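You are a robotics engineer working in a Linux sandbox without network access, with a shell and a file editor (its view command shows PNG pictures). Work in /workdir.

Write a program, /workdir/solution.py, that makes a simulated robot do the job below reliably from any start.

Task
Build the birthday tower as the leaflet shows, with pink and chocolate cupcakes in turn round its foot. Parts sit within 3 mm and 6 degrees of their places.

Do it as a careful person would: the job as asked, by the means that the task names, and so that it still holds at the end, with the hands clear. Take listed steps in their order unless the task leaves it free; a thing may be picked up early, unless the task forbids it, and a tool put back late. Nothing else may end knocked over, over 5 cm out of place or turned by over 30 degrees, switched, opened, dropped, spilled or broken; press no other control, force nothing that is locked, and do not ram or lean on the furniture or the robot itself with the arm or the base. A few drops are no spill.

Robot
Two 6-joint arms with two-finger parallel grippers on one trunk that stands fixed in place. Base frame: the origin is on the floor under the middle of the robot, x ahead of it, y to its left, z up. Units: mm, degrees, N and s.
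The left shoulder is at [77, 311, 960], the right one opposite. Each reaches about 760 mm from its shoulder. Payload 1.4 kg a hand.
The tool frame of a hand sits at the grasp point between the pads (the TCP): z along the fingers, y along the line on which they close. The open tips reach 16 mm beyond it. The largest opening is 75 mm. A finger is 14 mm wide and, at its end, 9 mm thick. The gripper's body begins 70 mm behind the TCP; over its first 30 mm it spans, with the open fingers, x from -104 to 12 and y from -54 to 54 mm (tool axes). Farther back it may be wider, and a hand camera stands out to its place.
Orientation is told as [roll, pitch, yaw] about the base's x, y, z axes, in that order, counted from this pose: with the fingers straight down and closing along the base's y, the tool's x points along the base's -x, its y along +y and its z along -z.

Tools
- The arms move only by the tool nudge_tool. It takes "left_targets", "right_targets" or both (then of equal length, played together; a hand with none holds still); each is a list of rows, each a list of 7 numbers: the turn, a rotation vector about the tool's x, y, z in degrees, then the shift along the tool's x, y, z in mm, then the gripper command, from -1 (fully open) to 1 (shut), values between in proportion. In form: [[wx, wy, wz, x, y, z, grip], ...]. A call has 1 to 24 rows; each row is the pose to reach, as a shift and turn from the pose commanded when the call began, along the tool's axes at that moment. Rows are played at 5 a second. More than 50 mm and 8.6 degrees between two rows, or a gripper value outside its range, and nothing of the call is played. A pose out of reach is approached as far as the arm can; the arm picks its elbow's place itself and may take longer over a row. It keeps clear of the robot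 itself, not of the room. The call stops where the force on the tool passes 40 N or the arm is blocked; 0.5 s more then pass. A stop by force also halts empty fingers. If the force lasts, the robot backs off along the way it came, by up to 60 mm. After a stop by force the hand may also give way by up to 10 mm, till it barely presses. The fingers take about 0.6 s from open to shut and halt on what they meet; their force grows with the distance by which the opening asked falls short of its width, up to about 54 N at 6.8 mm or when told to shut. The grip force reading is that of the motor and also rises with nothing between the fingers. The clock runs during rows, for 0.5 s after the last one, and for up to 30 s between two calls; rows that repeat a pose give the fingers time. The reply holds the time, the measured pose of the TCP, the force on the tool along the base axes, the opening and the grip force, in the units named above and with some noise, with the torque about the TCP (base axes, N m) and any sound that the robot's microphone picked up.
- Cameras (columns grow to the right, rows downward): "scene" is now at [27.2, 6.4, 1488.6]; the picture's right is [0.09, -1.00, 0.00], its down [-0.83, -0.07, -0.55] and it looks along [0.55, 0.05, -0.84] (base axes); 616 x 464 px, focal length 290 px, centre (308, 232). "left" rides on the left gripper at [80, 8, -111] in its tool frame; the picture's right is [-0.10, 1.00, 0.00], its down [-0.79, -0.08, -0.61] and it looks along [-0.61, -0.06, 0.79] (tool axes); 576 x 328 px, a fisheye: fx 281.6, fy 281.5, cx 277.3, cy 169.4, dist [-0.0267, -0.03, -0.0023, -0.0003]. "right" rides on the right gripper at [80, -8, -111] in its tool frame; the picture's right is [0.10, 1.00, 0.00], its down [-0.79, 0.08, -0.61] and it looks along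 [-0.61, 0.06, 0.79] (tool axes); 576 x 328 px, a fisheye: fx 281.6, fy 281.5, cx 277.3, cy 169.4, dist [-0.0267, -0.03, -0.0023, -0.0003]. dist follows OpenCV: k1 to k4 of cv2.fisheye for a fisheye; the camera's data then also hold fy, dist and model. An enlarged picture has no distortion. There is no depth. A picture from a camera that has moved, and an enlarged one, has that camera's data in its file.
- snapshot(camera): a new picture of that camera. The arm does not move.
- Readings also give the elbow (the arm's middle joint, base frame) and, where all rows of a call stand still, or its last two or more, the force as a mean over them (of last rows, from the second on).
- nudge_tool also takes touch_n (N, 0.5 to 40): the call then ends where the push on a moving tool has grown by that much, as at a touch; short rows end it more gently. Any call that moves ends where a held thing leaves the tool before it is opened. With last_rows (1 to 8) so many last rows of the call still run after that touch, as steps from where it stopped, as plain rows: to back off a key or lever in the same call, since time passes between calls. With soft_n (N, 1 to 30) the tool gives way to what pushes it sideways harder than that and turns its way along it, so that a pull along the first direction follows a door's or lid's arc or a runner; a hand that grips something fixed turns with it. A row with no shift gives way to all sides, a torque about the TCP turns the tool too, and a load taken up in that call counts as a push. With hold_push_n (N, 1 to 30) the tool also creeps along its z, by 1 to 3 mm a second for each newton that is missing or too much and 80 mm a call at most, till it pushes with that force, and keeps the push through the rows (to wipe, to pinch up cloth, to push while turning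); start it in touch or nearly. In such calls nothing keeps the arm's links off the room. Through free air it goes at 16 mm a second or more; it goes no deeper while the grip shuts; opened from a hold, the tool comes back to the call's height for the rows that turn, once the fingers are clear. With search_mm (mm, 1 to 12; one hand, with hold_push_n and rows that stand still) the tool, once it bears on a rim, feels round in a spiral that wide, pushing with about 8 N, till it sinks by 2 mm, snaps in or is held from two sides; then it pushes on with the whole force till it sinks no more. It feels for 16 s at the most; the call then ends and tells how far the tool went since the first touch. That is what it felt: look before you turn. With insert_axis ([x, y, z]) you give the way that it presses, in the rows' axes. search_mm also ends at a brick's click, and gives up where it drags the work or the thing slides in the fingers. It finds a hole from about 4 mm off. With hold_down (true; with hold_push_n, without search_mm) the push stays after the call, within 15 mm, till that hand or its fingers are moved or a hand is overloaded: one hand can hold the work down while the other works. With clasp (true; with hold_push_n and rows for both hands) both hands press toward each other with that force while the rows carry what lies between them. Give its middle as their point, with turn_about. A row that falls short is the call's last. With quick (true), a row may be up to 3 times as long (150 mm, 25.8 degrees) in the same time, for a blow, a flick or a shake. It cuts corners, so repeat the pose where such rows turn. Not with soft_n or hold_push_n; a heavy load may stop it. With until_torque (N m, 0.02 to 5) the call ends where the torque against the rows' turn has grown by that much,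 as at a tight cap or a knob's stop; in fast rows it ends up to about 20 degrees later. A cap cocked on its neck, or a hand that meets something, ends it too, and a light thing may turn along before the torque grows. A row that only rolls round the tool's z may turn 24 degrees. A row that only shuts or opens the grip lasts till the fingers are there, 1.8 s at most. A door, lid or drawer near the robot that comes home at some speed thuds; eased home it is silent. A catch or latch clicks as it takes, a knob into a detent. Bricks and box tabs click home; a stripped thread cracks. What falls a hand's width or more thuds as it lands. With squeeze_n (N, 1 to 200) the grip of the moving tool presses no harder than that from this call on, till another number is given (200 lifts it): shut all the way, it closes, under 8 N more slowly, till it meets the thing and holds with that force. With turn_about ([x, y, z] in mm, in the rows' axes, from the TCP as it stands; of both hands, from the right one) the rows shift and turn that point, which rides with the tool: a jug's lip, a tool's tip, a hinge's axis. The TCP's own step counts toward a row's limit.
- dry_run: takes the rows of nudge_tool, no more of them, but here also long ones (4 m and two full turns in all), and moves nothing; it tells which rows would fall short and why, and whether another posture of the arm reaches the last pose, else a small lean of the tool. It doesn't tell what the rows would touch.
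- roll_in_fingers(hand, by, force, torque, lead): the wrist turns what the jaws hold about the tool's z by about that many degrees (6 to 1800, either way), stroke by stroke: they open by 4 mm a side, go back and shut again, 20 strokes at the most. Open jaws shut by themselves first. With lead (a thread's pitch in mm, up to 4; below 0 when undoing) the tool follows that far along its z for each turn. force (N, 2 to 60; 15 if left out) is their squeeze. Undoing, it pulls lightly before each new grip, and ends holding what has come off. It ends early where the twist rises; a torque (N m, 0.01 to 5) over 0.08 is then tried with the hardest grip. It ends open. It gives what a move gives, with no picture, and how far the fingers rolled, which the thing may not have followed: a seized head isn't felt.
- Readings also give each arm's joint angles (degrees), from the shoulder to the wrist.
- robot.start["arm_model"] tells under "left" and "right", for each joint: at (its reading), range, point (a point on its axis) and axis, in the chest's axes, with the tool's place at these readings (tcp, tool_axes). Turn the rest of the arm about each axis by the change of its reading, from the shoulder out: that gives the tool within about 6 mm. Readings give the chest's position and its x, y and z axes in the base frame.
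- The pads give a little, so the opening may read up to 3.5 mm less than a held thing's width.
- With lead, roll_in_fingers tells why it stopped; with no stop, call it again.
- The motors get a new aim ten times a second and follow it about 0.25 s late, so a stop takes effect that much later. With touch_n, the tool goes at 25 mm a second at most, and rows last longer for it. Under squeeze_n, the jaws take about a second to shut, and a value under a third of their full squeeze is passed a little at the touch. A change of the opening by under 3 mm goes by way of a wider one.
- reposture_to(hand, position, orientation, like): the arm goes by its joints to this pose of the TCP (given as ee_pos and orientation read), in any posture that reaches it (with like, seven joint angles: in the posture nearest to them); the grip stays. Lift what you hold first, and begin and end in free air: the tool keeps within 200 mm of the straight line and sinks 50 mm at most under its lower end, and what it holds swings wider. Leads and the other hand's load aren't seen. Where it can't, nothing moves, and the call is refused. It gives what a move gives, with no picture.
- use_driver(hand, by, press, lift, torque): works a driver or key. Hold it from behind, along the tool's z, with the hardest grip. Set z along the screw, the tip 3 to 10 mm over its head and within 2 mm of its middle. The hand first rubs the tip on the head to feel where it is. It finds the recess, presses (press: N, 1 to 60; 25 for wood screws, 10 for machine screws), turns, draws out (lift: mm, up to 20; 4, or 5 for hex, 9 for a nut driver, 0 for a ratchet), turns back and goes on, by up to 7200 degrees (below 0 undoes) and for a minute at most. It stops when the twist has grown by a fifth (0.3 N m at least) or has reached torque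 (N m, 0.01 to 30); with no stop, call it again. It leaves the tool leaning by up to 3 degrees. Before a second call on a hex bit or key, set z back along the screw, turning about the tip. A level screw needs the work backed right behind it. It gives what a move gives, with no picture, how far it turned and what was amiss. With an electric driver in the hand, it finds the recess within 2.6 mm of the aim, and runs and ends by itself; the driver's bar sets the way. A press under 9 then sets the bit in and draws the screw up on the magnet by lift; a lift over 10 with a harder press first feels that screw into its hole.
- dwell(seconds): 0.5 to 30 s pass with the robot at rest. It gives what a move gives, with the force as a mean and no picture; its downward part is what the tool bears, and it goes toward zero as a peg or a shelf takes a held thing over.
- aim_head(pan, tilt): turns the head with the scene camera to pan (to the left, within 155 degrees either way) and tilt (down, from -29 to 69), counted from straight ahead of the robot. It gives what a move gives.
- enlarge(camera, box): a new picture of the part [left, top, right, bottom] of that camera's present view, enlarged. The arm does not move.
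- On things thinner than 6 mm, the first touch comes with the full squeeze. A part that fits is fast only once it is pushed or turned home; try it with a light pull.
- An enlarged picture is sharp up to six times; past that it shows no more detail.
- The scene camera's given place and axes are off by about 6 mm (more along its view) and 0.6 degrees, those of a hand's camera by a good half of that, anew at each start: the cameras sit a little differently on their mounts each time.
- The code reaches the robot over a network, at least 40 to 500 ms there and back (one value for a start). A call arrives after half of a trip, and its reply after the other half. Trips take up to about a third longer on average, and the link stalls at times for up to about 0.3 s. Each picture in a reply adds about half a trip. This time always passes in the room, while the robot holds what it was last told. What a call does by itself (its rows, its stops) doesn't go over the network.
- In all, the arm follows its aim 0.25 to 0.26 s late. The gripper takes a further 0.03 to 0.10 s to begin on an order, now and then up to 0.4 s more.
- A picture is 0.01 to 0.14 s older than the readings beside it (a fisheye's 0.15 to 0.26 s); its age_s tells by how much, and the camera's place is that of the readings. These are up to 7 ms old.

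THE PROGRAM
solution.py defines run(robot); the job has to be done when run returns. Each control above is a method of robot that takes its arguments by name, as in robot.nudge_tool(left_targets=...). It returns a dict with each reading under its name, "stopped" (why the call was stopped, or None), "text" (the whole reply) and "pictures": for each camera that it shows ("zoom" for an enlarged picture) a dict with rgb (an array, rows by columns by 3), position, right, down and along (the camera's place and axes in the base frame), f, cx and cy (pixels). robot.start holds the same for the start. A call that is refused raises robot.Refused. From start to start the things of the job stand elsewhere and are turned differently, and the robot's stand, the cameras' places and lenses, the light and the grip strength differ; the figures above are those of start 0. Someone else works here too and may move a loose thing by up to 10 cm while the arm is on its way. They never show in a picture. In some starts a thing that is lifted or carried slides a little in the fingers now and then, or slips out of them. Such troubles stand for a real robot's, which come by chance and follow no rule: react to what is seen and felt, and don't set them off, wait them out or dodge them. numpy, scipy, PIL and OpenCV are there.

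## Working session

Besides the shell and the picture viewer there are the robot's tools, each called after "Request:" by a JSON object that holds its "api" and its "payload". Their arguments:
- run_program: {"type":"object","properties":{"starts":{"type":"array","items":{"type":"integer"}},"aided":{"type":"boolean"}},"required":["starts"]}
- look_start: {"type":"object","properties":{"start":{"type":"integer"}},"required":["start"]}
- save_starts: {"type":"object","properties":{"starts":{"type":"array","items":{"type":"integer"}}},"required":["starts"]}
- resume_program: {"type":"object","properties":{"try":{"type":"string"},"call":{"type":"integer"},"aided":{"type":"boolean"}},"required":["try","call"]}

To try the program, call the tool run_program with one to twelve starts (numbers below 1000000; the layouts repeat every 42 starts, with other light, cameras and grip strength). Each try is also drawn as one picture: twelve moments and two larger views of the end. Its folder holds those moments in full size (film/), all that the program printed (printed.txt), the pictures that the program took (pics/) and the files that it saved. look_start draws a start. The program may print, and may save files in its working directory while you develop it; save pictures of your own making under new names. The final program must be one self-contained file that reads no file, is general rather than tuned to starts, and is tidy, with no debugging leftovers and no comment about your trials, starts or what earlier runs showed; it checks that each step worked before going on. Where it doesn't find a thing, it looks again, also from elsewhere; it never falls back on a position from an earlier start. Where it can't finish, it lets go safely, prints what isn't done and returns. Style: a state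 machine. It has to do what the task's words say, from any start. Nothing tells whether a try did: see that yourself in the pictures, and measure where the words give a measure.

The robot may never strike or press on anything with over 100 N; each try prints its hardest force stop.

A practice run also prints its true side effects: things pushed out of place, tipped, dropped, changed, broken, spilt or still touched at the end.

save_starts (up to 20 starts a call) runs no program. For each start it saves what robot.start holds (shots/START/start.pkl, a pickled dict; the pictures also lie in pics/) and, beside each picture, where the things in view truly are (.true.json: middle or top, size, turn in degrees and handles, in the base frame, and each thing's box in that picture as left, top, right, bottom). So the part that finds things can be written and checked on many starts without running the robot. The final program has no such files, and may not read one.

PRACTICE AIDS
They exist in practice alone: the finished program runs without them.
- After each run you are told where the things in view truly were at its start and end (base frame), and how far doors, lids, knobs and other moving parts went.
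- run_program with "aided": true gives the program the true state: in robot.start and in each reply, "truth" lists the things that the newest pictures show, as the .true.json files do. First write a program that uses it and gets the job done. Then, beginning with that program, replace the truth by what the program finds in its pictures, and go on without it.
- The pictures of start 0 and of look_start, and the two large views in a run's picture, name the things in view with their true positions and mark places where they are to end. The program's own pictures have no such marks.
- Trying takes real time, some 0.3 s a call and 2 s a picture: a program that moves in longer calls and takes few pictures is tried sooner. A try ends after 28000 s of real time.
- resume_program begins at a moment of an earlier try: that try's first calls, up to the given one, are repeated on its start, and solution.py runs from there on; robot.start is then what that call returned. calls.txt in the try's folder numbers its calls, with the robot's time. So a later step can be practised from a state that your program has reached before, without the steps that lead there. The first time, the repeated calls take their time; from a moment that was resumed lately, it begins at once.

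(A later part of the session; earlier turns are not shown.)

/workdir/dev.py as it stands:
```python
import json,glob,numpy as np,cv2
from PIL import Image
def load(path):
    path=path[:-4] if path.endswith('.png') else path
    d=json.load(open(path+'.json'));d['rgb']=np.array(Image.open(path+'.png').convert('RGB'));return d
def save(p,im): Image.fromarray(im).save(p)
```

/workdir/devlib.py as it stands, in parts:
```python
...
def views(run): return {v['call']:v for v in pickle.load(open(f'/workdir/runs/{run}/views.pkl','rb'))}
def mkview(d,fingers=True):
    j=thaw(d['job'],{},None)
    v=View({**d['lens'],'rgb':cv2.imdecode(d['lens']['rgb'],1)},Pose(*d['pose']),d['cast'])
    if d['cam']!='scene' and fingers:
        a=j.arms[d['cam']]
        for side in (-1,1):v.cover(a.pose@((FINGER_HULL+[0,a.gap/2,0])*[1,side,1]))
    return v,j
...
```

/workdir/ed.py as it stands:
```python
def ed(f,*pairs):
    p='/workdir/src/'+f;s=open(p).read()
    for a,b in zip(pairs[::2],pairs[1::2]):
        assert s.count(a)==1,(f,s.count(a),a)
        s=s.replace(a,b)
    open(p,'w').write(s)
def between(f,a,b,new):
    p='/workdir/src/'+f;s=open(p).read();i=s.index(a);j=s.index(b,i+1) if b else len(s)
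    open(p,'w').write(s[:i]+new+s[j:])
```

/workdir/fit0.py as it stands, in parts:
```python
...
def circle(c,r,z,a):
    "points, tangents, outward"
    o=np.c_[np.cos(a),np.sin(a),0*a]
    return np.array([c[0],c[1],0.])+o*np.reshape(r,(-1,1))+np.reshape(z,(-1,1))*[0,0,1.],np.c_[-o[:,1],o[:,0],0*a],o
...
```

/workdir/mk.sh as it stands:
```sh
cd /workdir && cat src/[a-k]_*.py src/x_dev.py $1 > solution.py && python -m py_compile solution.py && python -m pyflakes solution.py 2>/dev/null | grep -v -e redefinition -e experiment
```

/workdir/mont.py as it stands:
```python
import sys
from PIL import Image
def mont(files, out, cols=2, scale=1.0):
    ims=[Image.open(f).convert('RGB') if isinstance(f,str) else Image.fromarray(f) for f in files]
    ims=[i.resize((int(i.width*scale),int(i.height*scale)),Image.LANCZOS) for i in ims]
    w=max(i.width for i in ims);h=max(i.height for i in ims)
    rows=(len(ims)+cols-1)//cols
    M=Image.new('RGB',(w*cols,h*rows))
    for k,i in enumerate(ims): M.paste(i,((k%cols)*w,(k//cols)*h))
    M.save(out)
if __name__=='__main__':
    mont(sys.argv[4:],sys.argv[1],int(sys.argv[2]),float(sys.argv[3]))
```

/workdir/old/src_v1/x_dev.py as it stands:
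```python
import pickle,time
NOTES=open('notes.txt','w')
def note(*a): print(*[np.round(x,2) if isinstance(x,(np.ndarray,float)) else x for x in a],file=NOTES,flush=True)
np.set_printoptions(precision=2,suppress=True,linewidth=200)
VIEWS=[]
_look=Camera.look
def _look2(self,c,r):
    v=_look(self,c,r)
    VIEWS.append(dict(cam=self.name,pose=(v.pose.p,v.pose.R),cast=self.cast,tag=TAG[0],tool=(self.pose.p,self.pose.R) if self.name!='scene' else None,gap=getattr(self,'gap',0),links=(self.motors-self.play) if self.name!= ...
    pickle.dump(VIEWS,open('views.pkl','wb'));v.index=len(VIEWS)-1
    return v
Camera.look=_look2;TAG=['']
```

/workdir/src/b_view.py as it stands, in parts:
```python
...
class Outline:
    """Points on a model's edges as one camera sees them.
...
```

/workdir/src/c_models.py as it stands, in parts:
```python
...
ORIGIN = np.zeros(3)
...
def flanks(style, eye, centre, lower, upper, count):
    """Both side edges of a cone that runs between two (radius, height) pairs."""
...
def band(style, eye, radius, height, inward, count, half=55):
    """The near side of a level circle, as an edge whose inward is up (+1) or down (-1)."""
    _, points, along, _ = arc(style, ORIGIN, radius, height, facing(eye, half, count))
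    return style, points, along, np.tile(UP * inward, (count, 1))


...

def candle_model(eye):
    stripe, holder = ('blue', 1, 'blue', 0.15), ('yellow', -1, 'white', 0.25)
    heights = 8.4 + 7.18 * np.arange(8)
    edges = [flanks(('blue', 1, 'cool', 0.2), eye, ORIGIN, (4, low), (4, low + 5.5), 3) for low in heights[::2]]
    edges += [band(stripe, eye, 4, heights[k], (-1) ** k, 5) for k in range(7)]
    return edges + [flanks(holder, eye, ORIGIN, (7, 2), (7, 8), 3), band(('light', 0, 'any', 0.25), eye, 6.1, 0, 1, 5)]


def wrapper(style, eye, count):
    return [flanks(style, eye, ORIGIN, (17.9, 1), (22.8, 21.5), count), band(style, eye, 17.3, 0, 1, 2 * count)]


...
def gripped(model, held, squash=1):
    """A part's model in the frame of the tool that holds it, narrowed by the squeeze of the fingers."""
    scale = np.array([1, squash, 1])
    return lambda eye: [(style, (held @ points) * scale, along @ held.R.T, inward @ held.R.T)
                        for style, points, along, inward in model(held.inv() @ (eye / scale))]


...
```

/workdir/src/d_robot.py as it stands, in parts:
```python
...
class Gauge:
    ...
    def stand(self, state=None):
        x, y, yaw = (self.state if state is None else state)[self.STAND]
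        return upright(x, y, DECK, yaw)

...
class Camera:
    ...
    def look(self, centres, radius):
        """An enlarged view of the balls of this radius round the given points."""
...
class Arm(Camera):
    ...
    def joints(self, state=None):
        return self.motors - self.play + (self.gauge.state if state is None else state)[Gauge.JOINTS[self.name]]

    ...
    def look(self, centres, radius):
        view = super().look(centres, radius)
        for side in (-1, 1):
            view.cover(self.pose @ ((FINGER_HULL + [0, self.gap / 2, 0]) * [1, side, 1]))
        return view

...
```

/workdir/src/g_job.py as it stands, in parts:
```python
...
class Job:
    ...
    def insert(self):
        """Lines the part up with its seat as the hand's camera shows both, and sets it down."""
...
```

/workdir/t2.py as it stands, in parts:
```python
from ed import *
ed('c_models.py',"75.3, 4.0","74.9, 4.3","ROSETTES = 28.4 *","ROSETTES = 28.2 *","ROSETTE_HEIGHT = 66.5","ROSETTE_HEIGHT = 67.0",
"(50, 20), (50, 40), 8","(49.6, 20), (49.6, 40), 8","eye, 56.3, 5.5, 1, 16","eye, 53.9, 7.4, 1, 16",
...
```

```bash
cd /workdir; sed -n 250,470p src/g_job.py; cat devlib.py ed.py
```

```text
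                    best[index] = worth, family[both.argmax()]
        return best

    def plan_transfer(self, kind):
        """Chooses a part, a seat and a grip that suits both."""
        arm, layout = self.arm, self.layout
        support, seats = layout.support(kind), layout.vacant(kind)
        if kind is CAKE:
            self.part, self.seat, (worth, self.hold) = layout.loose(kind)[0], 0, self.plan_cake(0)[0]
            note('cake plan', worth, bearing((self.part.pose @ self.hold).R[:, 2]), self.hold.R[2])
            if worth < 0:
                raise Setback('no grip on the cake has room')
            return
        if kind.hand == 'left':
            angles = dict(zip(seats, self.ring_angles(kind.seats[seats])))
            near = [seat for seat in seats if abs(angles[seat]) <= SECTOR] or seats
            self.seat = min(near, key=lambda seat: (((seat + 1) % 4 in seats) + ((seat - 1) % 4 in seats), abs(angles[seat])))
        else:
            self.seat = max(seats, key=lambda seat: norm(support @ kind.seats[seat] - arm.base))
        target, families, gap = support @ Pose(kind.seats[self.seat]), holds(kind), kind.width + PLAY
        lift = UP * (kind.plunge + HOVER)

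        def ratings(pose, blocks):
            for family in families:
                tools = [pose @ hold for hold in family]
                worth = merit(arm, [[tool, backed(tool), tool + lift] for tool in tools], gap, blocks)
                eyes = np.array([backed(tool) @ arm.mount.p for tool in tools])
                hidden = hiddenness(eyes, pose @ np.outer([0.3, 1, 1.7], kind.middle), blocks)
                yield worth, 6 * hidden + [awkwardness(arm, tool, kind) for tool in tools]

        places, options = list(ratings(target, layout.blocks())), []
        for part in layout.loose(kind):
            for family, (pick, cost), (place, extra) in zip(families, ratings(part.pose, layout.blocks(part)), places):
                first, second = (pick - cost).argmax(), (place - extra).argmax()
                worth = min(pick[first], place[second])
                options.append((worth - cost[first] - extra[second] - 0.01 * part.pose.p[0], worth, part, family[first]))
        _, worth, self.part, self.hold = max(options, key=lambda option: option[0])
        note('plan', kind.name, self.part.pose.p, self.seat, worth, np.degrees(np.arccos(-self.hold.R[2, 2])))
        if worth < 0:
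            raise Setback(f'no grip on a {kind.name} has room')

    def fetch(self):
        """Looks at the part from close by, grips it and lifts it out."""
        arm, part, kind = self.arm, self.part, self.part.kind
        arm.set_gap(kind.width + PLAY)
        self.travel(arm, backed(part.pose @ self.hold))
        view = arm.look(part.pose @ kind.middle, 70)
        guesses = sweep(view, kind.model, part.pose, 22, 2)
        sighting = best_sighting(view, kind.model, guesses, [8, 8, 3, 0.3, 0.3, 10])
        note('part', sighting.share, part.pose.step_to(sighting.pose))
        if sighting.share < 0.45:
            raise Setback(f'the {kind.name} is not where it was')
        part.pose = upright(*sighting.pose.p, sighting.pose.yaw) if kind is CAKE else Pose(sighting.pose.p, part.pose.R)
        tool = part.pose @ self.hold
        arm.move(backed(tool, 12), tool, speed=70)
        arm.settle(tool, tolerance=1.2)
        arm.set_gap(0, kind.squeeze)
        note('gap', arm.gap, arm.pose.step_to(tool))
        if not kind.grips(arm.gap):
            raise Setback(f'the fingers missed the {kind.name}')
        self.layout.parts.remove(part)
        self.held = arm.pose.inv() @ part.pose
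        self.held.p[1] -= (self.held @ (UP * kind.waist))[1]
        arm.move(arm.pose + UP * (kind.plunge + HOVER), speed=50)
        return self.carry

    def fetch_cake(self):
        """Slips the fingers along the rim of the cake's plate, pinches it and lifts the cake."""
        arm, part, dip = self.arm, self.part, -self.hold.R[2, 2]
        gap = 14 + 60 * dip
        arm.set_gap(gap)
        self.travel(arm, backed(part.pose @ self.hold, 65))
        view = arm.look(arm.pose @ [35, 0, 50], 80)
        sighting = best_sighting(view, cake_model, sweep(view, cake_model, part.pose, 12, 2), [4, 4, 3, 0.3, 0.3, 0.5], (12, 8, 5, 3))
        note('part', sighting.share, part.pose.step_to(sighting.pose))
        if sighting.share < 0.45:
            raise Setback('the cake is not where it was')
        part.pose = Pose(sighting.pose.p, part.pose.R)
        tool = part.pose @ self.hold + UP * -14 * dip
        arm.move(backed(tool, 62), tool, speed=60)
        arm.settle(tool, tolerance=1.2)
        arm.set_gap(0)
        note('closing', arm.gap, tool.step_to(arm.pose))
        if not CAKE.grips(arm.gap):
            raise Setback('the fingers missed the plate')
        self.layout.parts.remove(part)
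        self.held = levelled(self.hold).inv()
        arm.load = CAKE_WEIGHT, self.held @ CAKE.middle
        arm.move(tool + UP * 60, speed=30)
        note('lifted', arm.gap, tool.step_to(arm.pose), arm.sag)
        return self.carry

    def sight_held(self, view):
        """Finds how the part sits in the fingers now; it may have slid or swung between them."""
        arm, kind, tool = self.arm, self.part.kind, self.arm.pose
        if not kind.grips(arm.gap):
            raise Setback(f'the {kind.name} slipped out')
        model = gripped(kind.model, self.held, arm.gap / kind.width if kind.soft else 1)
        axes, droop = np.kron(np.eye(2), tool.R), 4 if kind is CAKE else 0.8

        def slack(slide, turn):
            return axes @ np.diag(np.square([slide, 0.6, slide, droop, turn, droop])) @ axes.T

        sighting = Sighting(view, model, tool, slack(1, 1.5), (12, 8, 5, 3, 2))
        note('held', sighting.share, tool.step_to(sighting.pose) @ axes, arm.gap)
        if sighting.share < 0.75 or norm(sighting.pose.p - tool.p) > 2:
            guesses = sweep(view, model, tool, 16, 2, range(-42, 43, 3), 5, tool.R[:, [2, 0, 1]])
            slid = best_sighting(view, model, guesses + [sighting.pose], slack(3, 4), (12, 8, 5, 3, 2))
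            note('slid', slid.share, tool.step_to(slid.pose) @ axes)
            sighting = slid if slid.share > sighting.share + 0.06 else sighting
        if sighting.share < 0.4:
            raise Setback(f'the {kind.name} is not to be seen in the fingers')
        # The picture tells the part's direction far better than its distance, and slides go downward.
        ray, shift = (tool.p - view.pose.p) / norm(tool.p - view.pose.p), sighting.pose.p - tool.p
        firmness = ray / np.square([1, 1, 1 + norm(np.cross(shift, ray))])
        seen = sighting.pose + -ray * (firmness @ shift) / (firmness @ ray + 0.08)
        note('in hand', tool.step_to(seen))
        self.held = tool.inv() @ seen @ self.held

    def carry(self):
        """Brings the part over its seat, with the hand on the side that has most room."""
        arm, kind, layout = self.arm, self.part.kind, self.layout
        target = layout.support(kind) @ Pose(kind.seats[self.seat])
        tools = [target @ upright(0, 0, 0, yaw) @ self.held.inv() for yaw in range(0, 360, 90 if kind is CAKE else 10)]
        lift = UP * (kind.plunge + HOVER)
        worth = merit(arm, [[tool, withdrawn(tool, kind), tool + lift] for tool in tools], kind.width + PLAY, layout.blocks())
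        best = (worth - [awkwardness(arm, tool, kind) for tool in tools]).argmax()
        self.travel(arm, tools[best] + lift)
        return self.insert

    def sight_seat(self, view):
        """Where the seat is, as a view of the hand's camera shows it."""
        arm, kind, layout = self.arm, self.part.kind, self.layout
        view.cover(kind.hull(arm.pose @ self.held))
        if kind is CANDLE:
            cake = layout.seated(CAKE)[0]
            model = layout.among_seated(cake_model, cake.pose, *layout.seated(PILLAR, PINK, CHOCOLATE, CAKE))
            support = Sighting(view, model, layout.pose(cake), [3, 3, 2, 0.4, 0.4, 3], (12, 8, 5, 3, 2))
            note('cake', support.share, layout.pose(cake).step_to(support.pose))
            support = support.pose
        else:
            support = self.sight_stand(arm, view)
        return arm.eye() @ view.pose.inv() @ support @ Pose(kind.seats[self.seat])

    def sight_cake(self):
        """Finds the carried cake and the stand under it with the head's camera."""
        arm, tool = self.arm, self.arm.pose
        if not CAKE.grips(arm.gap):
            raise Setback('the cake slipped out')
        view, model = self.scene.look(self.gauge.stand().p + UP * 60, 150), gripped(cake_model, self.held)
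        guesses = sweep(view, model, tool, 16, 2, range(-21, 22, 3))
        sighting = best_sighting(view, model, guesses, [9, 9, 0.05, 2, 2, 9])
        note('above', sighting.share, tool.step_to(sighting.pose))
        if sighting.share < 0.45:
            raise Setback('the cake is not to be seen in the fingers')
        self.held = tool.inv() @ sighting.pose @ self.held
        view.cover(CAKE.hull(tool @ self.held))
        stand = self.sight_stand(self.scene, view)
        ray = stand.p - view.pose.p
        arm.look(self.gauge.stand().p, 125);arm.look(arm.pose @ [35, 0, 0], 80)
        return upright(*stand.p + ray * (DECK - stand.p[2]) / ray[2], stand.yaw) @ Pose(CAKE.seats[0])

    def insert(self):
        """Lines the part up with its seat as the hand's camera shows both, and sets it down."""
        arm, kind = self.arm, self.part.kind
        for attempt in range(6):
            if kind is CAKE:
                seat = self.sight_cake()
            else:
                view = arm.look(arm.pose @ self.held.p, 70)
                self.sight_held(view)
                seat = self.sight_seat(view)
            pose = arm.pose @ self.held
            note('seat', pose.p - seat.p, pose.tilt)
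            if (pose.p - seat.p)[2] < 0.45 * kind.plunge and norm((pose.p - seat.p)[:2]) < 4:
                return self.release
            turn = seat.R @ rot(UP * 90 * round(wrap(pose.yaw - seat.yaw) / 90)) if kind is CAKE else swing(pose.R[:, 2]) @ pose.R
            target = Pose(seat.p, turn) @ self.held.inv()
            target += radial(bearing(target.R[:, 2]) + [0, 0, 0, 180, 90, 270][attempt]) * 2.2 * (attempt > 1)
            tip = self.held @ (UP * kind.bodies[0][1])
            if attempt:
                arm.move(arm.pose + UP * (seat.p[2] + kind.plunge + 5 - pose.p[2]), speed=40, free=False)
            arm.move(target + UP * (kind.plunge + 3), speed=50)
            arm.settle(target + UP * (kind.plunge + 2.2), tip, 0.7)
            arm.move(target + UP * (-1 if kind.soft else -3), speed=22, free=False)
            note('insert', arm.pose @ tip - target @ tip, arm.pose.step_to(target)[3:])
        raise Setback(f'the {kind.name} does not go into its seat')

    def release(self):
        """Lets go, draws back and checks how the part stands."""
        arm, part, kind, layout = self.arm, self.part, self.part.kind, self.layout
        if arm.load:
            arm.load, arm.sag = None, np.zeros(6)
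        arm.relax()
        arm.set_gap(kind.width + PLAY)
        seat = layout.support(kind) @ Pose(kind.seats[self.seat])
        turn = rot(UP * 90 * round(wrap((arm.pose @ self.held).yaw - seat.yaw) / 90))
        part.seat, part.pose, self.held = self.seat, self.gauge.stand().inv() @ seat @ Pose(R=turn), None
        layout.parts.append(part)
        arm.move(withdrawn(arm.pose, kind), speed=50)
        pose = layout.pose(part)
        model = sunk(kind.model) if kind.soft else kind.model
        camera = self.scene if kind is CAKE else arm
        sighting = Sighting(camera.look(pose @ kind.middle, max(70, 1.5 * kind.radius)), model, pose, [3, 3, 1.5, 2, 2, 5])
        note('placed', sighting.share, pose.step_to(sighting.pose))
        return self.choose

    def recover(self):
        return None

    def finish(self):
        self.park(*self.arms.values())


MAX_SETBACKS = 1


def run(robot):
    Job(robot).run()
import pickle,glob,sys,time,os
for _f in sorted(glob.glob('/workdir/src/[a-k]_*.py')): exec(compile(open(_f).read(),_f,'exec'))
from dev import *
from mont import mont
np.set_printoptions(precision=2,suppress=True,linewidth=200)
def start(s): return pickle.load(open(f'/workdir/shots/{s}/start.pkl','rb'))
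def tool_read(r,side): return Pose(r[side+'_ee_pos'],Rotation.from_euler('xyz',r[side+'_orientation'],degrees=True).as_matrix()@FINGERS_DOWN)
def draw(view,sights,k=1,rgb=None,rad=1.2):
    im=cv2.resize(view.lens['rgb'] if rgb is None else rgb,None,fx=k,fy=k,interpolation=cv2.INTER_CUBIC)
    for s in sights:
        u=view.project(s.pose@s.outline.points)
        for p,m,o in zip(u,s.met,view.shows(u)):
            if o: cv2.circle(im,tuple(int(x) for x in (p*k+(k-1)/2)*16),int(16*rad),(0,255,0) if m else (255,0,0),-1,cv2.LINE_AA,4)
    return im
def crop(im,view,pts,k=1,pad=25):
    u=view.project(np.array(pts))*k;a=np.maximum(u.min(0)-pad,0).astype(int);b=(u.max(0)+pad).astype(int)
    return im[a[1]:b[1],a[0]:b[0]]
_d=open('/workdir/src/x_dev.py').read()
exec(_d[_d.index('def freeze'):_d.index('def mark')]);exec(_d[_d.index('class _Spy'):_d.index('_settle=')])
def note(*a): print(*[np.round(x,2) if isinstance(x,(np.ndarray,float)) else x for x in a])
def views(run): return {v['call']:v for v in pickle.load(open(f'/workdir/runs/{run}/views.pkl','rb'))}
def mkview(d,fingers=True):
    j=thaw(d['job'],{},None)
    v=View({**d['lens'],'rgb':cv2.imdecode(d['lens']['rgb'],1)},Pose(*d['pose']),d['cast'])
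    if d['cam']!='scene' and fingers:
        a=j.arms[d['cam']]
        for side in (-1,1):v.cover(a.pose@((FINGER_HULL+[0,a.gap/2,0])*[1,side,1]))
    return v,j
PANOS=[0,4,6,11,12,15,17,18,5,8,9,2]
def pano(s):
    d=pickle.load(open(f'/workdir/runs/011_start{s}/pano.pkl','rb'));im=d['pic']['rgb']+1.;tiles=[im[j*464:j*464+464,i*616:i*616+616] for j in range(2) for i in range(3)]
    for k in (0,2,3,4,5):tiles[k]*=np.median(tiles[k-3][-1]/tiles[k][0] if k>2 else tiles[1][:,-(k>0)]/tiles[k][:,-(k==0)])
    d['pic']['rgb']=np.clip(im,0,255).astype('u1');return View(d['pic'],camera_pose(d['pic']),d['cast']),d['t0']
def pano2(s):
    f=f'/workdir/tmp/pose{s}.pkl';v,T=pano(s)
    if not os.path.exists(f):
        S=spot_stand(v);t=T[0];tp=upright(*t['centre'][:2],DECK,S.pose.yaw-wrap(S.pose.yaw-t['yaw'],90))
        P=tp@S.pose.inv()@v.pose;pickle.dump((P.p,P.R),open(f,'wb'))
    v.pose=Pose(*pickle.load(open(f,'rb')));return v,T
class _R:
    def __init__(s,st):s.start=st
def fakejob(s):
    f=f'/workdir/tmp/job{s}.pkl'
    v,T=pano2(s);j=Job(_R(start(s)));L=j.layout
    if not os.path.exists(f):
        S=spot_stand(v);P={k.name:[(x.pose.p,x.pose.yaw) for x in spot(v,k,WORKSPACE+UP*k.rest) if norm((x.pose.p-S.pose.p)[:2])>127][:len(k.seats)] for k in STEPS}
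        pickle.dump(((S.pose.p,S.pose.yaw),P),open(f,'wb'))
    S,P=pickle.load(open(f,'rb'));j.gauge.shift_stand(upright(*S[0],S[1]),1)
    for k in STEPS:L.parts+=[Part(k,upright(*p[:2],k.rest,y)) for p,y in P[k.name]]
    L.note_fixtures(v);j.berth=L.berth();return j,v
def ed(f,*pairs):
    p='/workdir/src/'+f;s=open(p).read()
    for a,b in zip(pairs[::2],pairs[1::2]):
        assert s.count(a)==1,(f,s.count(a),a)
        s=s.replace(a,b)
    open(p,'w').write(s)
def between(f,a,b,new):
    p='/workdir/src/'+f;s=open(p).read();i=s.index(a);j=s.index(b,i+1) if b else len(s)
    open(p,'w').write(s[:i]+new+s[j:])
```

```bash
cd /workdir; python - <<'E'
from ed import *
between('c_models.py','def candle_model','def wrapper','''def candle_model(eye):
    stripe, holder = ('blue', 1, 'blue', 0.15), ('yellow', -1, 'white', 0.25)
    heights = 9.0 + 7.0 * np.arange(8) + 0.34 * (-1) ** np.arange(8)
    edges = [flanks(('blue', 1, 'cool', 0.2), eye, ORIGIN, (3.7, low), (3.7, low + 5.5), 3) for low in heights[::2]]
    edges += [band(stripe, eye, 3.7, heights[k], (-1) ** k, 5) for k in range(7)]
    return edges + [flanks(holder, eye, ORIGIN, (7.1, 2), (7.1, 8), 3), band(('light', 0, 'any', 0.25), eye, 7.05, 0, 1, 5)]


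''')
ed('g_job.py',"        arm.look(self.gauge.stand().p, 125);arm.look(arm.pose @ [35, 0, 0], 80)\n","")
E
sh mk.sh; ls runs | tail -12; ls shots
```

```text
018_start2
019_start2
020_start0
020_start2
021_start2
022_start2
023_start2
024_start2
025_start2
026_start2
027_start2
028_start2
0
1
10
11
12
13
14
15
16
17
18
19
2
3
4
5
6
7
8
9
```

View /workdir/start0/pics/000_scene.png

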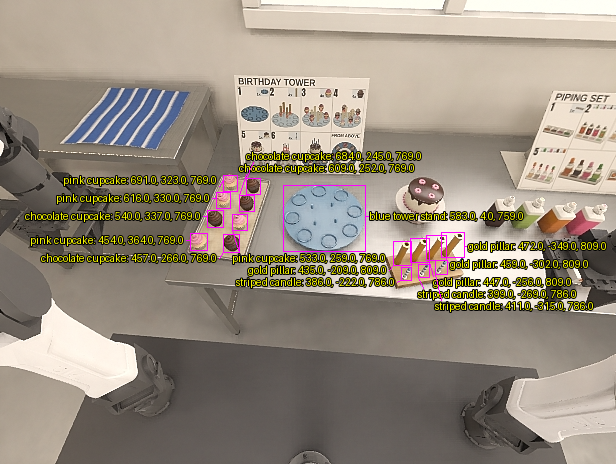

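Request:
{"api": "run_program", "payload": {"starts": [0,4,6,11]}}

```text
start 0: the program ran to its end; ended at 488 s after 301 calls; force stops 0; side effects: tw cupcake6 is still touched; picture: runs/029_start0/film.png
truly, at the start (base frame, mm): blue tower stand middle [583.0, 4.0, 759.0], turned -78.0 degrees; pink cupcake middle [454.0, 364.0, 769.0], turned 49.0 degrees; chocolate cupcake middle [457.0, 266.0, 769.0], turned 42.0 degrees; pink cupcake middle [533.0, 259.0, 769.0], turned 89.0 degrees; chocolate cupcake middle [540.0, 337.0, 769.0], turned 136.0 degrees; pink cupcake middle [616.0, 330.0, 769.0], turned -177.0 degrees; chocolate cupcake middle [609.0, 252.0, 769.0], turned -130.0 degrees; pink cupcake middle [691.0, 323.0, 769.0], turned -83.0 degrees; chocolate cupcake middle [684.0, 245.0, 769.0], turned -36.0 degrees; gold pillar middle [435.0, -209.0, 809.0], turned -75.0 degrees; striped candle middle [386.0, -222.0, 786.0], turned -75.0 degrees; gold pillar middle [447.0, -256.0, 809.0], turned -75.0 degrees; striped candle middle [399.0, -269.0, 786.0], turned -75.0 degrees; gold pillar middle [459.0, -302.0, 809.0], turned -75.0 degrees; striped candle middle [411.0, -315.0, 786.0], turned -75.0 degrees; gold pillar middle [472.0, -349.0, 809.0], turned -75.0 degrees
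truly, at the end (base frame, mm): blue tower stand middle [466.0, -11.0, 759.0], turned 93.0 degrees; pink cupcake middle [472.0, -109.0, 787.0], turned -173.0 degrees; chocolate cupcake middle [457.0, 266.0, 769.0], turned 42.0 degrees; pink cupcake middle [563.0, -6.0, 787.0], turned -128.0 degrees; chocolate cupcake middle [540.0, 337.0, 769.0], turned 136.0 degrees; pink cupcake middle [367.0, -16.0, 787.0], turned 177.0 degrees; chocolate cupcake middle [609.0, 252.0, 769.0], turned -130.0 degrees; pink cupcake middle [458.0, 91.0, 792.0], turned -151.0 degrees; chocolate cupcake middle [684.0, 245.0, 769.0], turned -36.0 degrees; gold pillar middle [435.0, -45.0, 809.0], turned 165.0 degrees; striped candle middle [387.0, -222.0, 786.0], turned -75.0 degrees; gold pillar middle [432.0, 19.0, 809.0], turned 160.0 degrees; striped candle middle [399.0, -268.0, 786.0], turned -75.0 degrees; gold pillar middle [500.0, -41.0, 809.0], turned 168.0 degrees; striped candle middle [411.0, -315.0, 786.0], turned -75.0 degrees; gold pillar middle [495.0, 22.0, 809.0], turned 133.0 degrees
Setback: the stand is not where it was.

start 4: the program ran to its end; ended at 739 s after 438 calls; force stops 0; side effects: tw cupcake7 is still touched; tw pillar3 is still touched; picture: runs/029_start4/film.png
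truly, at the start (base frame, mm): blue tower stand middle [528.0, 56.0, 759.0], turned 8.0 degrees; pink cupcake middle [419.0, 403.0, 769.0], turned -7.0 degrees; chocolate cupcake middle [409.0, 326.0, 769.0], turned 40.0 degrees; pink cupcake middle [484.0, 316.0, 769.0], turned 87.0 degrees; chocolate cupcake middle [495.0, 393.0, 769.0], turned 134.0 degrees; pink cupcake middle [570.0, 384.0, 769.0], turned -179.0 degrees; chocolate cupcake middle [560.0, 306.0, 769.0], turned -132.0 degrees; pink cupcake middle [663.0, 394.0, 769.0], turned 40.0 degrees; chocolate cupcake middle [635.0, 296.0, 769.0], turned -38.0 degrees; gold pillar middle [458.0, -170.0, 809.0], turned -94.0 degrees; striped candle middle [409.0, -167.0, 786.0], turned -94.0 degrees; gold pillar middle [455.0, -218.0, 809.0], turned -94.0 degrees; striped candle middle [406.0, -215.0, 786.0], turned -94.0 degrees; gold pillar middle [452.0, -266.0, 809.0], turned -94.0 degrees; striped candle middle [403.0, -263.0, 786.0], turned -94.0 degrees; gold pillar middle [449.0, -314.0, 809.0], turned -94.0 degrees
truly, at the end (base frame, mm): blue tower stand middle [491.0, 8.0, 759.0], turned 51.0 degrees; pink cupcake middle [428.0, -68.0, 787.0], turned -90.0 degrees; chocolate cupcake middle [589.0, 16.0, 787.0], turned -154.0 degrees; pink cupcake middle [415.0, 69.0, 787.0], turned 95.0 degrees; chocolate cupcake middle [500.0, -91.0, 787.0], turned -160.0 degrees; pink cupcake middle [566.0, -54.0, 787.0], turned -39.0 degrees; chocolate cupcake middle [392.0, -2.0, 787.0], turned -145.0 degrees; pink cupcake middle [555.0, 84.0, 787.0], turned -161.0 degrees; chocolate cupcake middle [482.0, 103.0, 793.0], turned -112.0 degrees; gold pillar middle [496.0, -37.0, 809.0], turned -38.0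 degrees; striped candle middle [408.0, -167.0, 786.0], turned -93.0 degrees; gold pillar middle [446.0, 3.0, 809.0], turned -69.0 degrees; striped candle middle [405.0, -215.0, 786.0], turned -93.0 degrees; gold pillar middle [536.0, 12.0, 809.0], turned -70.0 degrees; striped candle middle [403.0, -263.0, 786.0], turned -93.0 degrees; gold pillar middle [487.0, 51.0, 810.0], turned -56.0 degrees
Setback: the chocolate cupcake does not go into its seat.

start 6: the program ran to its end; ended at 263 s after 133 calls; force stops 0; side effects: none; picture: runs/029_start6/film.png
truly, at the start (base frame, mm): blue tower stand middle [531.0, 29.0, 759.0], turned 91.0 degrees; pink cupcake middle [380.0, 338.0, 769.0], turned 1.0 degrees; chocolate cupcake middle [382.0, 260.0, 769.0], turned 48.0 degrees; pink cupcake middle [458.0, 261.0, 769.0], turned 95.0 degrees; chocolate cupcake middle [456.0, 339.0, 769.0], turned 142.0 degrees; pink cupcake middle [532.0, 341.0, 769.0], turned -171.0 degrees; chocolate cupcake middle [534.0, 263.0, 769.0], turned -124.0 degrees; pink cupcake middle [608.0, 343.0, 769.0], turned -77.0 degrees; chocolate cupcake middle [629.0, 265.0, 769.0], turned -124.0 degrees; gold pillar middle [407.0, -229.0, 809.0], turned -96.0 degrees; striped candle middle [358.0, -224.0, 786.0], turned -96.0 degrees; gold pillar middle [403.0, -276.0, 809.0], turned -96.0 degrees; striped candle middle [353.0, -271.0, 786.0], turned -96.0 degrees; gold pillar middle [398.0, -324.0, 809.0], turned -96.0 degrees; striped candle middle [348.0, -319.0, 786.0], turned -96.0 degrees; gold pillar middle [393.0, -372.0, 809.0], turned -96.0 degrees
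truly, at the end (base frame, mm): blue tower stand middle [455.0, 3.0, 759.0], turned 96.0 degrees; pink cupcake middle [400.0, 314.0, 769.0], turned 2.0 degrees; chocolate cupcake middle [382.0, 260.0, 769.0], turned 48.0 degrees; pink cupcake middle [458.0, 261.0, 769.0], turned 95.0 degrees; chocolate cupcake middle [456.0, 339.0, 769.0], turned 142.0 degrees; pink cupcake middle [532.0, 341.0, 769.0], turned -171.0 degrees; chocolate cupcake middle [534.0, 263.0, 769.0], turned -124.0 degrees; pink cupcake middle [608.0, 343.0, 769.0], turned -77.0 degrees; chocolate cupcake middle [629.0, 265.0, 769.0], turned -124.0 degrees; gold pillar middle [427.0, -32.0, 809.0], turned -76.0 degrees; striped candle middle [358.0, -224.0, 786.0], turned -96.0 degrees; gold pillar middle [420.0, 32.0, 809.0], turned -105.0 degrees; striped candle middle [353.0, -271.0, 786.0], turned -96.0 degrees; gold pillar middle [489.0, -26.0, 809.0], turned -105.0 degrees; striped candle middle [348.0, -319.0, 786.0], turned -96.0 degrees; gold pillar middle [484.0, 38.0, 809.0], turned -116.0 degrees
Setback: the pink cupcake is not where it was.

start 11: the program ran to its end; ended at 459 s after 270 calls; force stops 0; side effects: none; picture: runs/029_start11/film.png
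truly, at the start (base frame, mm): blue tower stand middle [493.0, 18.0, 759.0], turned -96.0 degrees; pink cupcake middle [413.0, 308.0, 769.0], turned 0.0 degrees; chocolate cupcake middle [427.0, 237.0, 769.0], turned -90.0 degrees; pink cupcake middle [489.0, 229.0, 769.0], turned 94.0 degrees; chocolate cupcake middle [489.0, 307.0, 769.0], turned 141.0 degrees; pink cupcake middle [565.0, 307.0, 769.0], turned -172.0 degrees; chocolate cupcake middle [565.0, 229.0, 769.0], turned -125.0 degrees; pink cupcake middle [641.0, 306.0, 769.0], turned -78.0 degrees; chocolate cupcake middle [641.0, 228.0, 769.0], turned -31.0 degrees; gold pillar middle [471.0, -228.0, 809.0], turned -98.0 degrees; striped candle middle [421.0, -221.0, 786.0], turned -98.0 degrees; gold pillar middle [464.0, -275.0, 809.0], turned -98.0 degrees; striped candle middle [415.0, -268.0, 786.0], turned -98.0 degrees; gold pillar middle [458.0, -323.0, 809.0], turned -98.0 degrees; striped candle middle [408.0, -316.0, 786.0], turned -98.0 degrees; gold pillar middle [451.0, -370.0, 809.0], turned -98.0 degrees
truly, at the end (base frame, mm): blue tower stand middle [501.0, 3.0, 759.0], turned 57.0 degrees; pink cupcake middle [583.0, -51.0, 787.0], turned 21.0 degrees; chocolate cupcake middle [478.0, 220.0, 769.0], turned -84.0 degrees; pink cupcake middle [447.0, -79.0, 787.0], turned 126.0 degrees; chocolate cupcake middle [489.0, 307.0, 769.0], turned 141.0 degrees; pink cupcake middle [418.0, 55.0, 787.0], turned -155.0 degrees; chocolate cupcake middle [565.0, 229.0, 769.0], turned -125.0 degrees; pink cupcake middle [555.0, 87.0, 787.0], turned 171.0 degrees; chocolate cupcake middle [641.0, 228.0, 769.0], turned -31.0 degrees; gold pillar middle [545.0, 12.0, 809.0], turned 76.0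 degrees; striped candle middle [421.0, -221.0, 786.0], turned -98.0 degrees; gold pillar middle [511.0, -41.0, 809.0], turned 56.0 degrees; striped candle middle [415.0, -268.0, 786.0], turned -98.0 degrees; gold pillar middle [492.0, 46.0, 809.0], turned 40.0 degrees; striped candle middle [408.0, -316.0, 786.0], turned -98.0 degrees; gold pillar middle [457.0, -7.0, 809.0], turned 47.0 degrees
Setback: the chocolate cupcake is not where it was.
```

```bash
cd /workdir; tail -32 runs/029_start0/notes.txt | cut -c1-200; echo; tail -75 runs/029_start4/notes.txt | cut -c1-200; tail -1 runs/029_start*/notes.txt
```

```text
280 463 in hand [-0.21 -0.26  0.6   2.48  2.42 -0.02]
280 463 stand left 0.93 [-0.15 -1.74 -0.93 -0.07 -0.13 -0.31]
280 463 seat [-1.03  3.   18.3 ] 3.99
281 464   settle 0 [ 0.37  0.07 -0.06] [ 0.37  0.07 -0.06] [ 0.06 -0.22 -0.25]
282 466 insert [ 1.14 -0.86 -0.28] [0.17 0.24 0.1 ]
283 466 held 0.7 [-0.25 -0.36 -0.09 -0.2   0.56  0.22] 39.5
283 466 slid 0.78 [-11.13   0.15  13.61  -0.13  -6.04   0.1 ]
283 466 in hand [ 1.75 -0.31  1.04 -4.29 -4.26  0.03]
283 466 stand left 0.78 [ 0.02  0.61  0.65 -0.01 -0.06  0.02]
283 466 seat [ 4.91 -4.45 -0.15] 6.32
288 472   settle 3 [-1.78 -0.31 -0.15] [0.3  0.02 0.45] [ 0.03 -0.12  0.25]
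289 474 insert [ 1.63 -1.69  2.25] [ 0.22  0.25 -0.3 ]
290 474 held 0.6 [ 0.76 -0.64  0.34 -0.4   1.88  0.42] 39.5
290 474 slid 0.85 [ 2.24 -0.82 -2.53 -0.12 14.26  0.27]
290 474 in hand [-0.96 -0.44 -0.29 10.52  9.62 -0.21]
290 474 stand left 0.84 [-0.06 -0.38  0.02  0.14  0.   -0.06]
290 474 seat [-3.46  3.14  1.82] 13.92
294 480   settle 2 [ 2.62 -0.39  3.53] [-0.03 -0.3  -0.87] [ 0.16  0.06 -0.18]
295 482 insert [ 1.41 -1.11  2.23] [ 0.26  0.39 -0.03]
296 482 held 0.67 [-1.22 -0.23 -0.68 -0.11  1.72  0.19] 37.0
296 482 slid 0.95 [ 0.32 -0.15 -3.13 -0.53  5.01  0.77]
296 482 in hand [-0.34 -0.04  1.55  4.28  2.76 -0.1 ]
296 482 stand left 0.53 [-0.73 -0.12 -0.04  0.16  0.07 -0.24]
296 482 seat [ 1.75 -1.05  3.49] 4.65
299 486   settle 1 [ 0.1   0.56 -1.49] [-0.14 -0.   -0.87] [-0.38 -0.12  0.49]
300 488 insert [ 4.66 -2.04  4.79] [ 0.74  1.08 -0.18]
301 488 held 0.62 [-0.29 -0.71  0.58 -0.07  0.95  0.2 ] 37.1
301 488 slid 0.9 [ 3.44 -0.44 -6.99 -0.44  4.11  0.9 ]
301 488 in hand [-1.02 -0.1   1.18  3.66  2.11 -0.19]
301 488 stand left 0.39 [-0.78  0.37 -0.33  0.12 -0.1  -0.77]
301 488 SETBACK the stand is not where it was
301 488 real 707.21 cpu 71.06

346 598 STATE choose
346 598 STATE turn
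346 598 turn [-69.3  69.3   0. ] 93.87 [479.6   17.74 762.  ] (0, 20) 6.34
349 605 stand left 0.96 [-0.32 -0.78 -0.93 -0.13 -0.06 -0.11]
355 614   settle 5 [ 1.41 -0.2  -6.32] [ 0.77 -0.09 -1.62] [-0.18  0.01  0.42]
356 615 ring gap 48.9
360 624 lag [  4.98 -10.73   0.     0.     0.    -3.17]
362 626 stand left 0.85 [-1.53  1.89  0.65  0.09 -0.04 -0.49]
362 626 STATE choose
362 626 plan chocolate cupcake [551.56 308.76 744.  ] 1 6.39 25.0
362 626 STATE fetch
365 634 part 0.86 [ 1.16 -2.03  1.45  0.06 -0.02 -1.5 ]
367 637   settle 1 [-1.53 -0.42 -0.74] [ 0.71 -0.11 -0.15] [ 0.11 -0.17 -0.53]
368 640 gap 38.1 [ 1.38 -0.1  -0.29  0.11 -0.38 -0.53]
369 641 STATE carry
371 648 STATE insert
372 648 held 1.0 [-0.96 -0.45  0.84 -0.33  0.95  0.23] 38.1
372 648 in hand [ 0.08 -0.37  0.22  0.53  0.88 -0.07]
372 648 stand left 0.83 [0.67 1.7  0.02 0.05 0.07 0.04]
372 648 seat [-0.07  0.97 17.61] 0.97
378 656   settle 5 [ 0.2  -1.02 -1.03] [-0.15 -0.19 -0.01] [-0.2   0.09  0.05]
379 658 insert [-1.34 -1.73  0.09] [ 0.11 -0.54  0.4 ]
380 658 held 0.69 [-0.36 -0.13  0.66 -0.23  0.72  0.15] 38.1
380 658 slid 0.76 [-1.19 -0.24  1.84 -0.27  0.82  0.19]
380 658 in hand [ 0.07 -0.09 -0.23  0.44  0.76 -0.07]
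380 658 stand left 0.84 [-0.52 -1.36  0.27 -0.02  0.15  0.02]
380 658 seat [-0.81  0.56 -0.59] 1.34
380 658 STATE release
384 663 placed 0.78 [ 0.68 -0.6   0.01  0.97 -0.04 -0.01]
384 663 STATE choose
384 663 plan chocolate cupcake [627.16 299.3  744.  ] 0 6.39 25.0
384 663 STATE fetch
387 670 part 0.98 [ 2.9  -2.57  1.55  0.01  0.    0.02]
388 673   settle 0 [-0.65 -0.47 -1.15] [-0.65 -0.47 -1.15] [-0.08  0.39 -0.24]
389 675 gap 39.0 [-4.22 -0.37 -3.29 -0.04  0.99 -0.31]
390 676 STATE carry
391 682 STATE insert
392 682 held 0.95 [-0.29 -0.75  0.46 -0.1   0.95 -0.04] 38.7
392 682 in hand [-0.66 -0.24 -0.04  0.91  0.28  0.08]
392 682 stand left 0.94 [-0.63 -0.82 -0.2   0.08  0.1  -0.1 ]
392 682 seat [ 0.08  0.64 17.75] 0.85
400 692   settle 7 [ 1.48  0.24 -0.72] [-1.44  0.65 -0.41] [-0.05 -0.2  -0.72]
401 694 insert [ 7.27 -6.4   6.3 ] [1.48 1.41 0.11]
402 694 held 0.93 [-0.36 -0.23  1.   -0.38  0.78  0.2 ] 38.7
402 694 in hand [-0.16 -0.04 -0.34  0.88 -0.11  0.02]
402 694 stand left 0.95 [ 0.26 -0.12 -0.3   0.13  0.03 -0.02]
402 694 seat [ 6.58 -6.31  6.02] 1.64
405 699   settle 1 [-0.6  -0.46 -0.54] [ 0.03 -0.35 -0.12] [ 0.08 -0.2  -0.35]
406 700 insert [ 4.61 -2.84  5.81] [0.56 1.12 0.13]
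407 700 held 0.93 [-0.58 -0.19  0.9  -0.29  0.18  0.17] 38.7
407 700 in hand [-0.09 -0.08 -0.11  0.29 -0.25 -0.01]
407 700 stand left 0.93 [-0.11 -0.85 -0.03 -0.06  0.04 -0.11]
407 700 seat [ 4.78 -1.99  5.77] 1.4
410 704   settle 1 [-3.39  1.42 -2.87] [0.09 0.18 0.72] [ 0.04 -0.06 -0.08]
411 706 insert [ 4.98 -3.54  5.65] [0.87 1.12 0.18]
412 706 held 0.93 [-0.69 -0.3   0.92 -0.3  -0.18  0.18] 38.7
412 706 in hand [-0.18 -0.14 -0.03 -0.05 -0.39 -0.01]
412 706 stand left 0.95 [-0.06 -0.41 -0.04  0.04  0.05 -0.02]
412 706 seat [ 5.84 -5.98  5.46] 1.77
418 714   settle 4 [0.1  1.12 0.43] [ 0.34 -0.05  0.47] [-0.4  -0.05  0.31]
419 715 insert [ 1.98 -1.85  3.62] [0.52 0.54 0.24]
420 715 held 0.91 [-0.73 -0.16  0.98 -0.19 -0.09  0.11] 38.7
420 715 in hand [-0.04 -0.1  -0.04 -0.   -0.24 -0.  ]
420 715 stand left 0.93 [ 0.1   0.31  0.53 -0.36  0.03 -0.21]
420 715 seat [ 0.88 -0.49  3.7 ] 0.92
429 728   settle 7 [-2.99  0.42 -5.3 ] [ 1.05 -0.54  0.14] [ 0.02 -0.33  0.21]
430 729 insert [ 4.65 -2.63  5.36] [0.57 1.09 0.26]
431 729 held 0.98 [-0.63 -0.06  0.96 -0.05  0.    0.04] 38.7
431 729 in hand [ 0.04 -0.04 -0.1   0.02 -0.06 -0.01]
431 729 stand left 0.92 [ 0.38 -0.86 -0.19  0.02 -0.11 -0.04]
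431 729 seat [ 6.74 -0.88  5.36] 1.25
437 737   settle 4 [ 1.05 -3.4   1.71] [ 0.15 -0.3   0.78] [ 0.49 -0.3  -0.24]
438 738 insert [ 2.56 -3.72  4.44] [0.74 0.78 0.16]
438 738 SETBACK the chocolate cupcake does not go into its seat
438 738 real 1007.81 cpu 89.63tail: option used in invalid context -- 1
```

View /workdir/runs/029_start4/film.png

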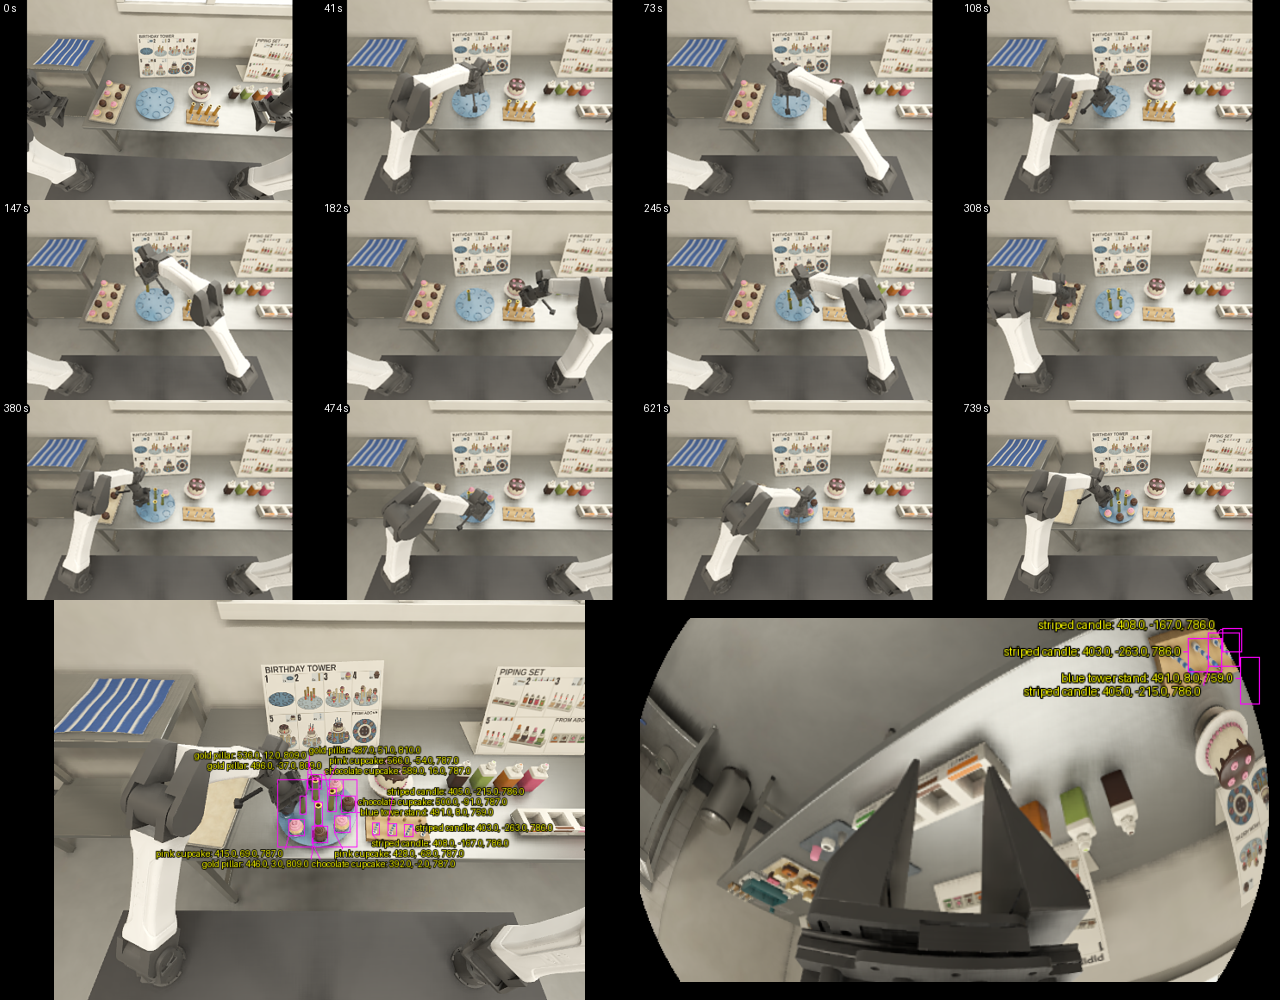

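```bash
cd /workdir; export OMP_NUM_THREADS=1; cat mont.py; cat > tmp/v1.py <<'E'
import sys;sys.path.insert(0,'/workdir')
from devlib import *
run=sys.argv[1];V=views(run);ims=[]
for c in map(int,sys.argv[2:]):
    v,j=mkview(V[c]);a=j.arms.get(V[c]['cam'],j.arm)
    im=v.lens['rgb'].copy()
    st=j.gauge.stand()
    o=Outline(v,stand_model,st)
    for p in o.pixels:cv2.circle(im,tuple(int(x) for x in p*16),14,(255,255,0),-1,cv2.LINE_AA,4)
    if j.held:
        k=j.part.kind;o=Outline(v,gripped(k.model,j.held,a.gap/k.width if k.soft else 1),a.pose)
        for p in o.pixels:cv2.circle(im,tuple(int(x) for x in p*16),18,(0,255,0),-1,cv2.LINE_AA,4)
    cv2.putText(im,str(c),(5,20),0,0.7,(255,255,0),2);ims.append(im)
    print(c,im.shape,a.joints())
h=max(i.shape[0] for i in ims);w=max(i.shape[1] for i in ims);n=3
ims=[np.pad(i,((0,h-i.shape[0]),(0,w-i.shape[1]),(0,0))) for i in ims];ims+=[ims[0]*0]*(-len(ims)%n)
cv2.imwrite('/workdir/tmp/o.png',np.vstack([np.hstack(ims[i:i+n]) for i in range(0,len(ims),n)])[...,::-1])
E
python tmp/v1.py 029_start4 372 380 392 402 412 420; grep -v -e settle -e STATE runs/029_start0/notes.txt | tail -60 | head -36 | cut -c1-160
```

```text
import sys
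from PIL import Image
def mont(files, out, cols=2, scale=1.0):
    ims=[Image.open(f).convert('RGB') if isinstance(f,str) else Image.fromarray(f) for f in files]
    ims=[i.resize((int(i.width*scale),int(i.height*scale)),Image.LANCZOS) for i in ims]
    w=max(i.width for i in ims);h=max(i.height for i in ims)
    rows=(len(ims)+cols-1)//cols
    M=Image.new('RGB',(w*cols,h*rows))
    for k,i in enumerate(ims): M.paste(i,((k%cols)*w,(k//cols)*h))
    M.save(out)
if __name__=='__main__':
    mont(sys.argv[4:],sys.argv[1],int(sys.argv[2]),float(sys.argv[3]))
372 (576, 576, 3) [ 45.59  34.12 100.93  24.8  103.96  34.85]
380 (576, 576, 3) [ 45.9   35.89 102.78  20.54 103.76  34.83]
392 (576, 576, 3) [ 22.47  37.57  94.72  29.11  70.99 -42.95]
402 (576, 576, 3) [ 22.27  38.81  96.27  23.85  69.43 -42.71]
412 (576, 576, 3) [ 21.95  39.08  95.87  24.48  68.49 -43.06]
420 (576, 576, 3) [ 21.38  38.97  96.29  25.52  68.22 -43.9 ]
208 343 turn [-69.3  69.3   0. ] 54.32 [469.2   -3.71 762.  ] (0, 20) 6.34
211 347 stand left 0.97 [-0.75  0.25 -4.   -0.17  0.2  -0.08]
220 360 ring gap 48.7
223 366 lag [ 9.77 -5.57  0.    0.    0.   -2.25]
225 368 stand left 0.94 [-2.1   1.89  1.48 -0.08 -0.08  0.06]
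225 368 turn [69.3 69.3  0. ] 90.55 [469.2   -3.71 762.  ] (0, 20) 6.34
228 376 stand left 0.94 [ 0.24 -0.01 -1.53  0.02  0.13 -0.06]
237 387 ring gap 48.9
241 396 lag [-1.75 -8.55  0.    0.    0.   -2.29]
243 398 stand left 0.89 [-1.56 -0.4   0.47 -0.14 -0.01 -0.78]
243 398 plan pink cupcake [610.84 332.05 744.  ] 0 6.39 30.0
246 405 part 0.81 [ 4.95  1.61  0.89  0.01 -0.04 -0.07]
249 411 gap 39.8 [ 1.51  0.57  2.26  0.42 -0.64  0.  ]
252 418 held 0.87 [-0.06 -0.26 -0.38 -0.17  1.53  0.12] 39.6
252 418 in hand [-0.12 -0.24  0.28  1.03  1.15 -0.03]
252 418 stand left 0.94 [-0.09 -0.82  0.28 -0.03 -0.03 -0.15]
252 418 seat [ 0.58  0.27 19.2 ] 1.46
255 423 insert [ 1.42 -0.34  0.49] [ 0.09  0.52 -0.06]
256 423 held 0.78 [-0.2  -0.11 -0.13 -0.04 -0.86  0.05] 39.6
256 423 in hand [-0.01 -0.12  0.23 -0.43 -0.74 -0.02]
256 423 stand left 0.88 [ 0.24 -0.57  0.69 -0.05 -0.09 -0.09]
256 423 seat [ 1.44 -0.51  0.43] 1.34
260 427 placed 0.9 [ 0.76 -0.12  1.12  0.33  0.13 -0.01]
260 427 turn [ 69.3 -69.3   0. ] 31.93 [469.2   -3.71 762.  ] (0, 20) 6.34
263 432 stand left 0.95 [ 3.76 -2.38 -0.43 -0.02 -0.22 -0.01]
266 436 ring gap 49.1
269 441 lag [-4.   -7.58  0.    0.    0.   -3.4 ]
271 443 stand left 0.92 [-2.69  1.25  1.98 -0.24  0.01 -0.19]
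271 443 plan pink cupcake [687.06 326.37 744.  ] 3 6.07 40.0
274 450 part 0.76 [ 4.62  3.2   1.34  0.06 -0.07  0.01]
277 455 gap 39.5 [-0.57 -0.14 -0.12  0.19  0.16  0.71]
280 463 held 0.84 [-0.45 -0.33 -0.38  0.05  3.47 -0.04] 39.5
280 463 in hand [-0.21 -0.26  0.6   2.48  2.42 -0.02]
280 463 stand left 0.93 [-0.15 -1.74 -0.93 -0.07 -0.13 -0.31]
280 463 seat [-1.03  3.   18.3 ] 3.99
282 466 insert [ 1.14 -0.86 -0.28] [0.17 0.24 0.1 ]
```

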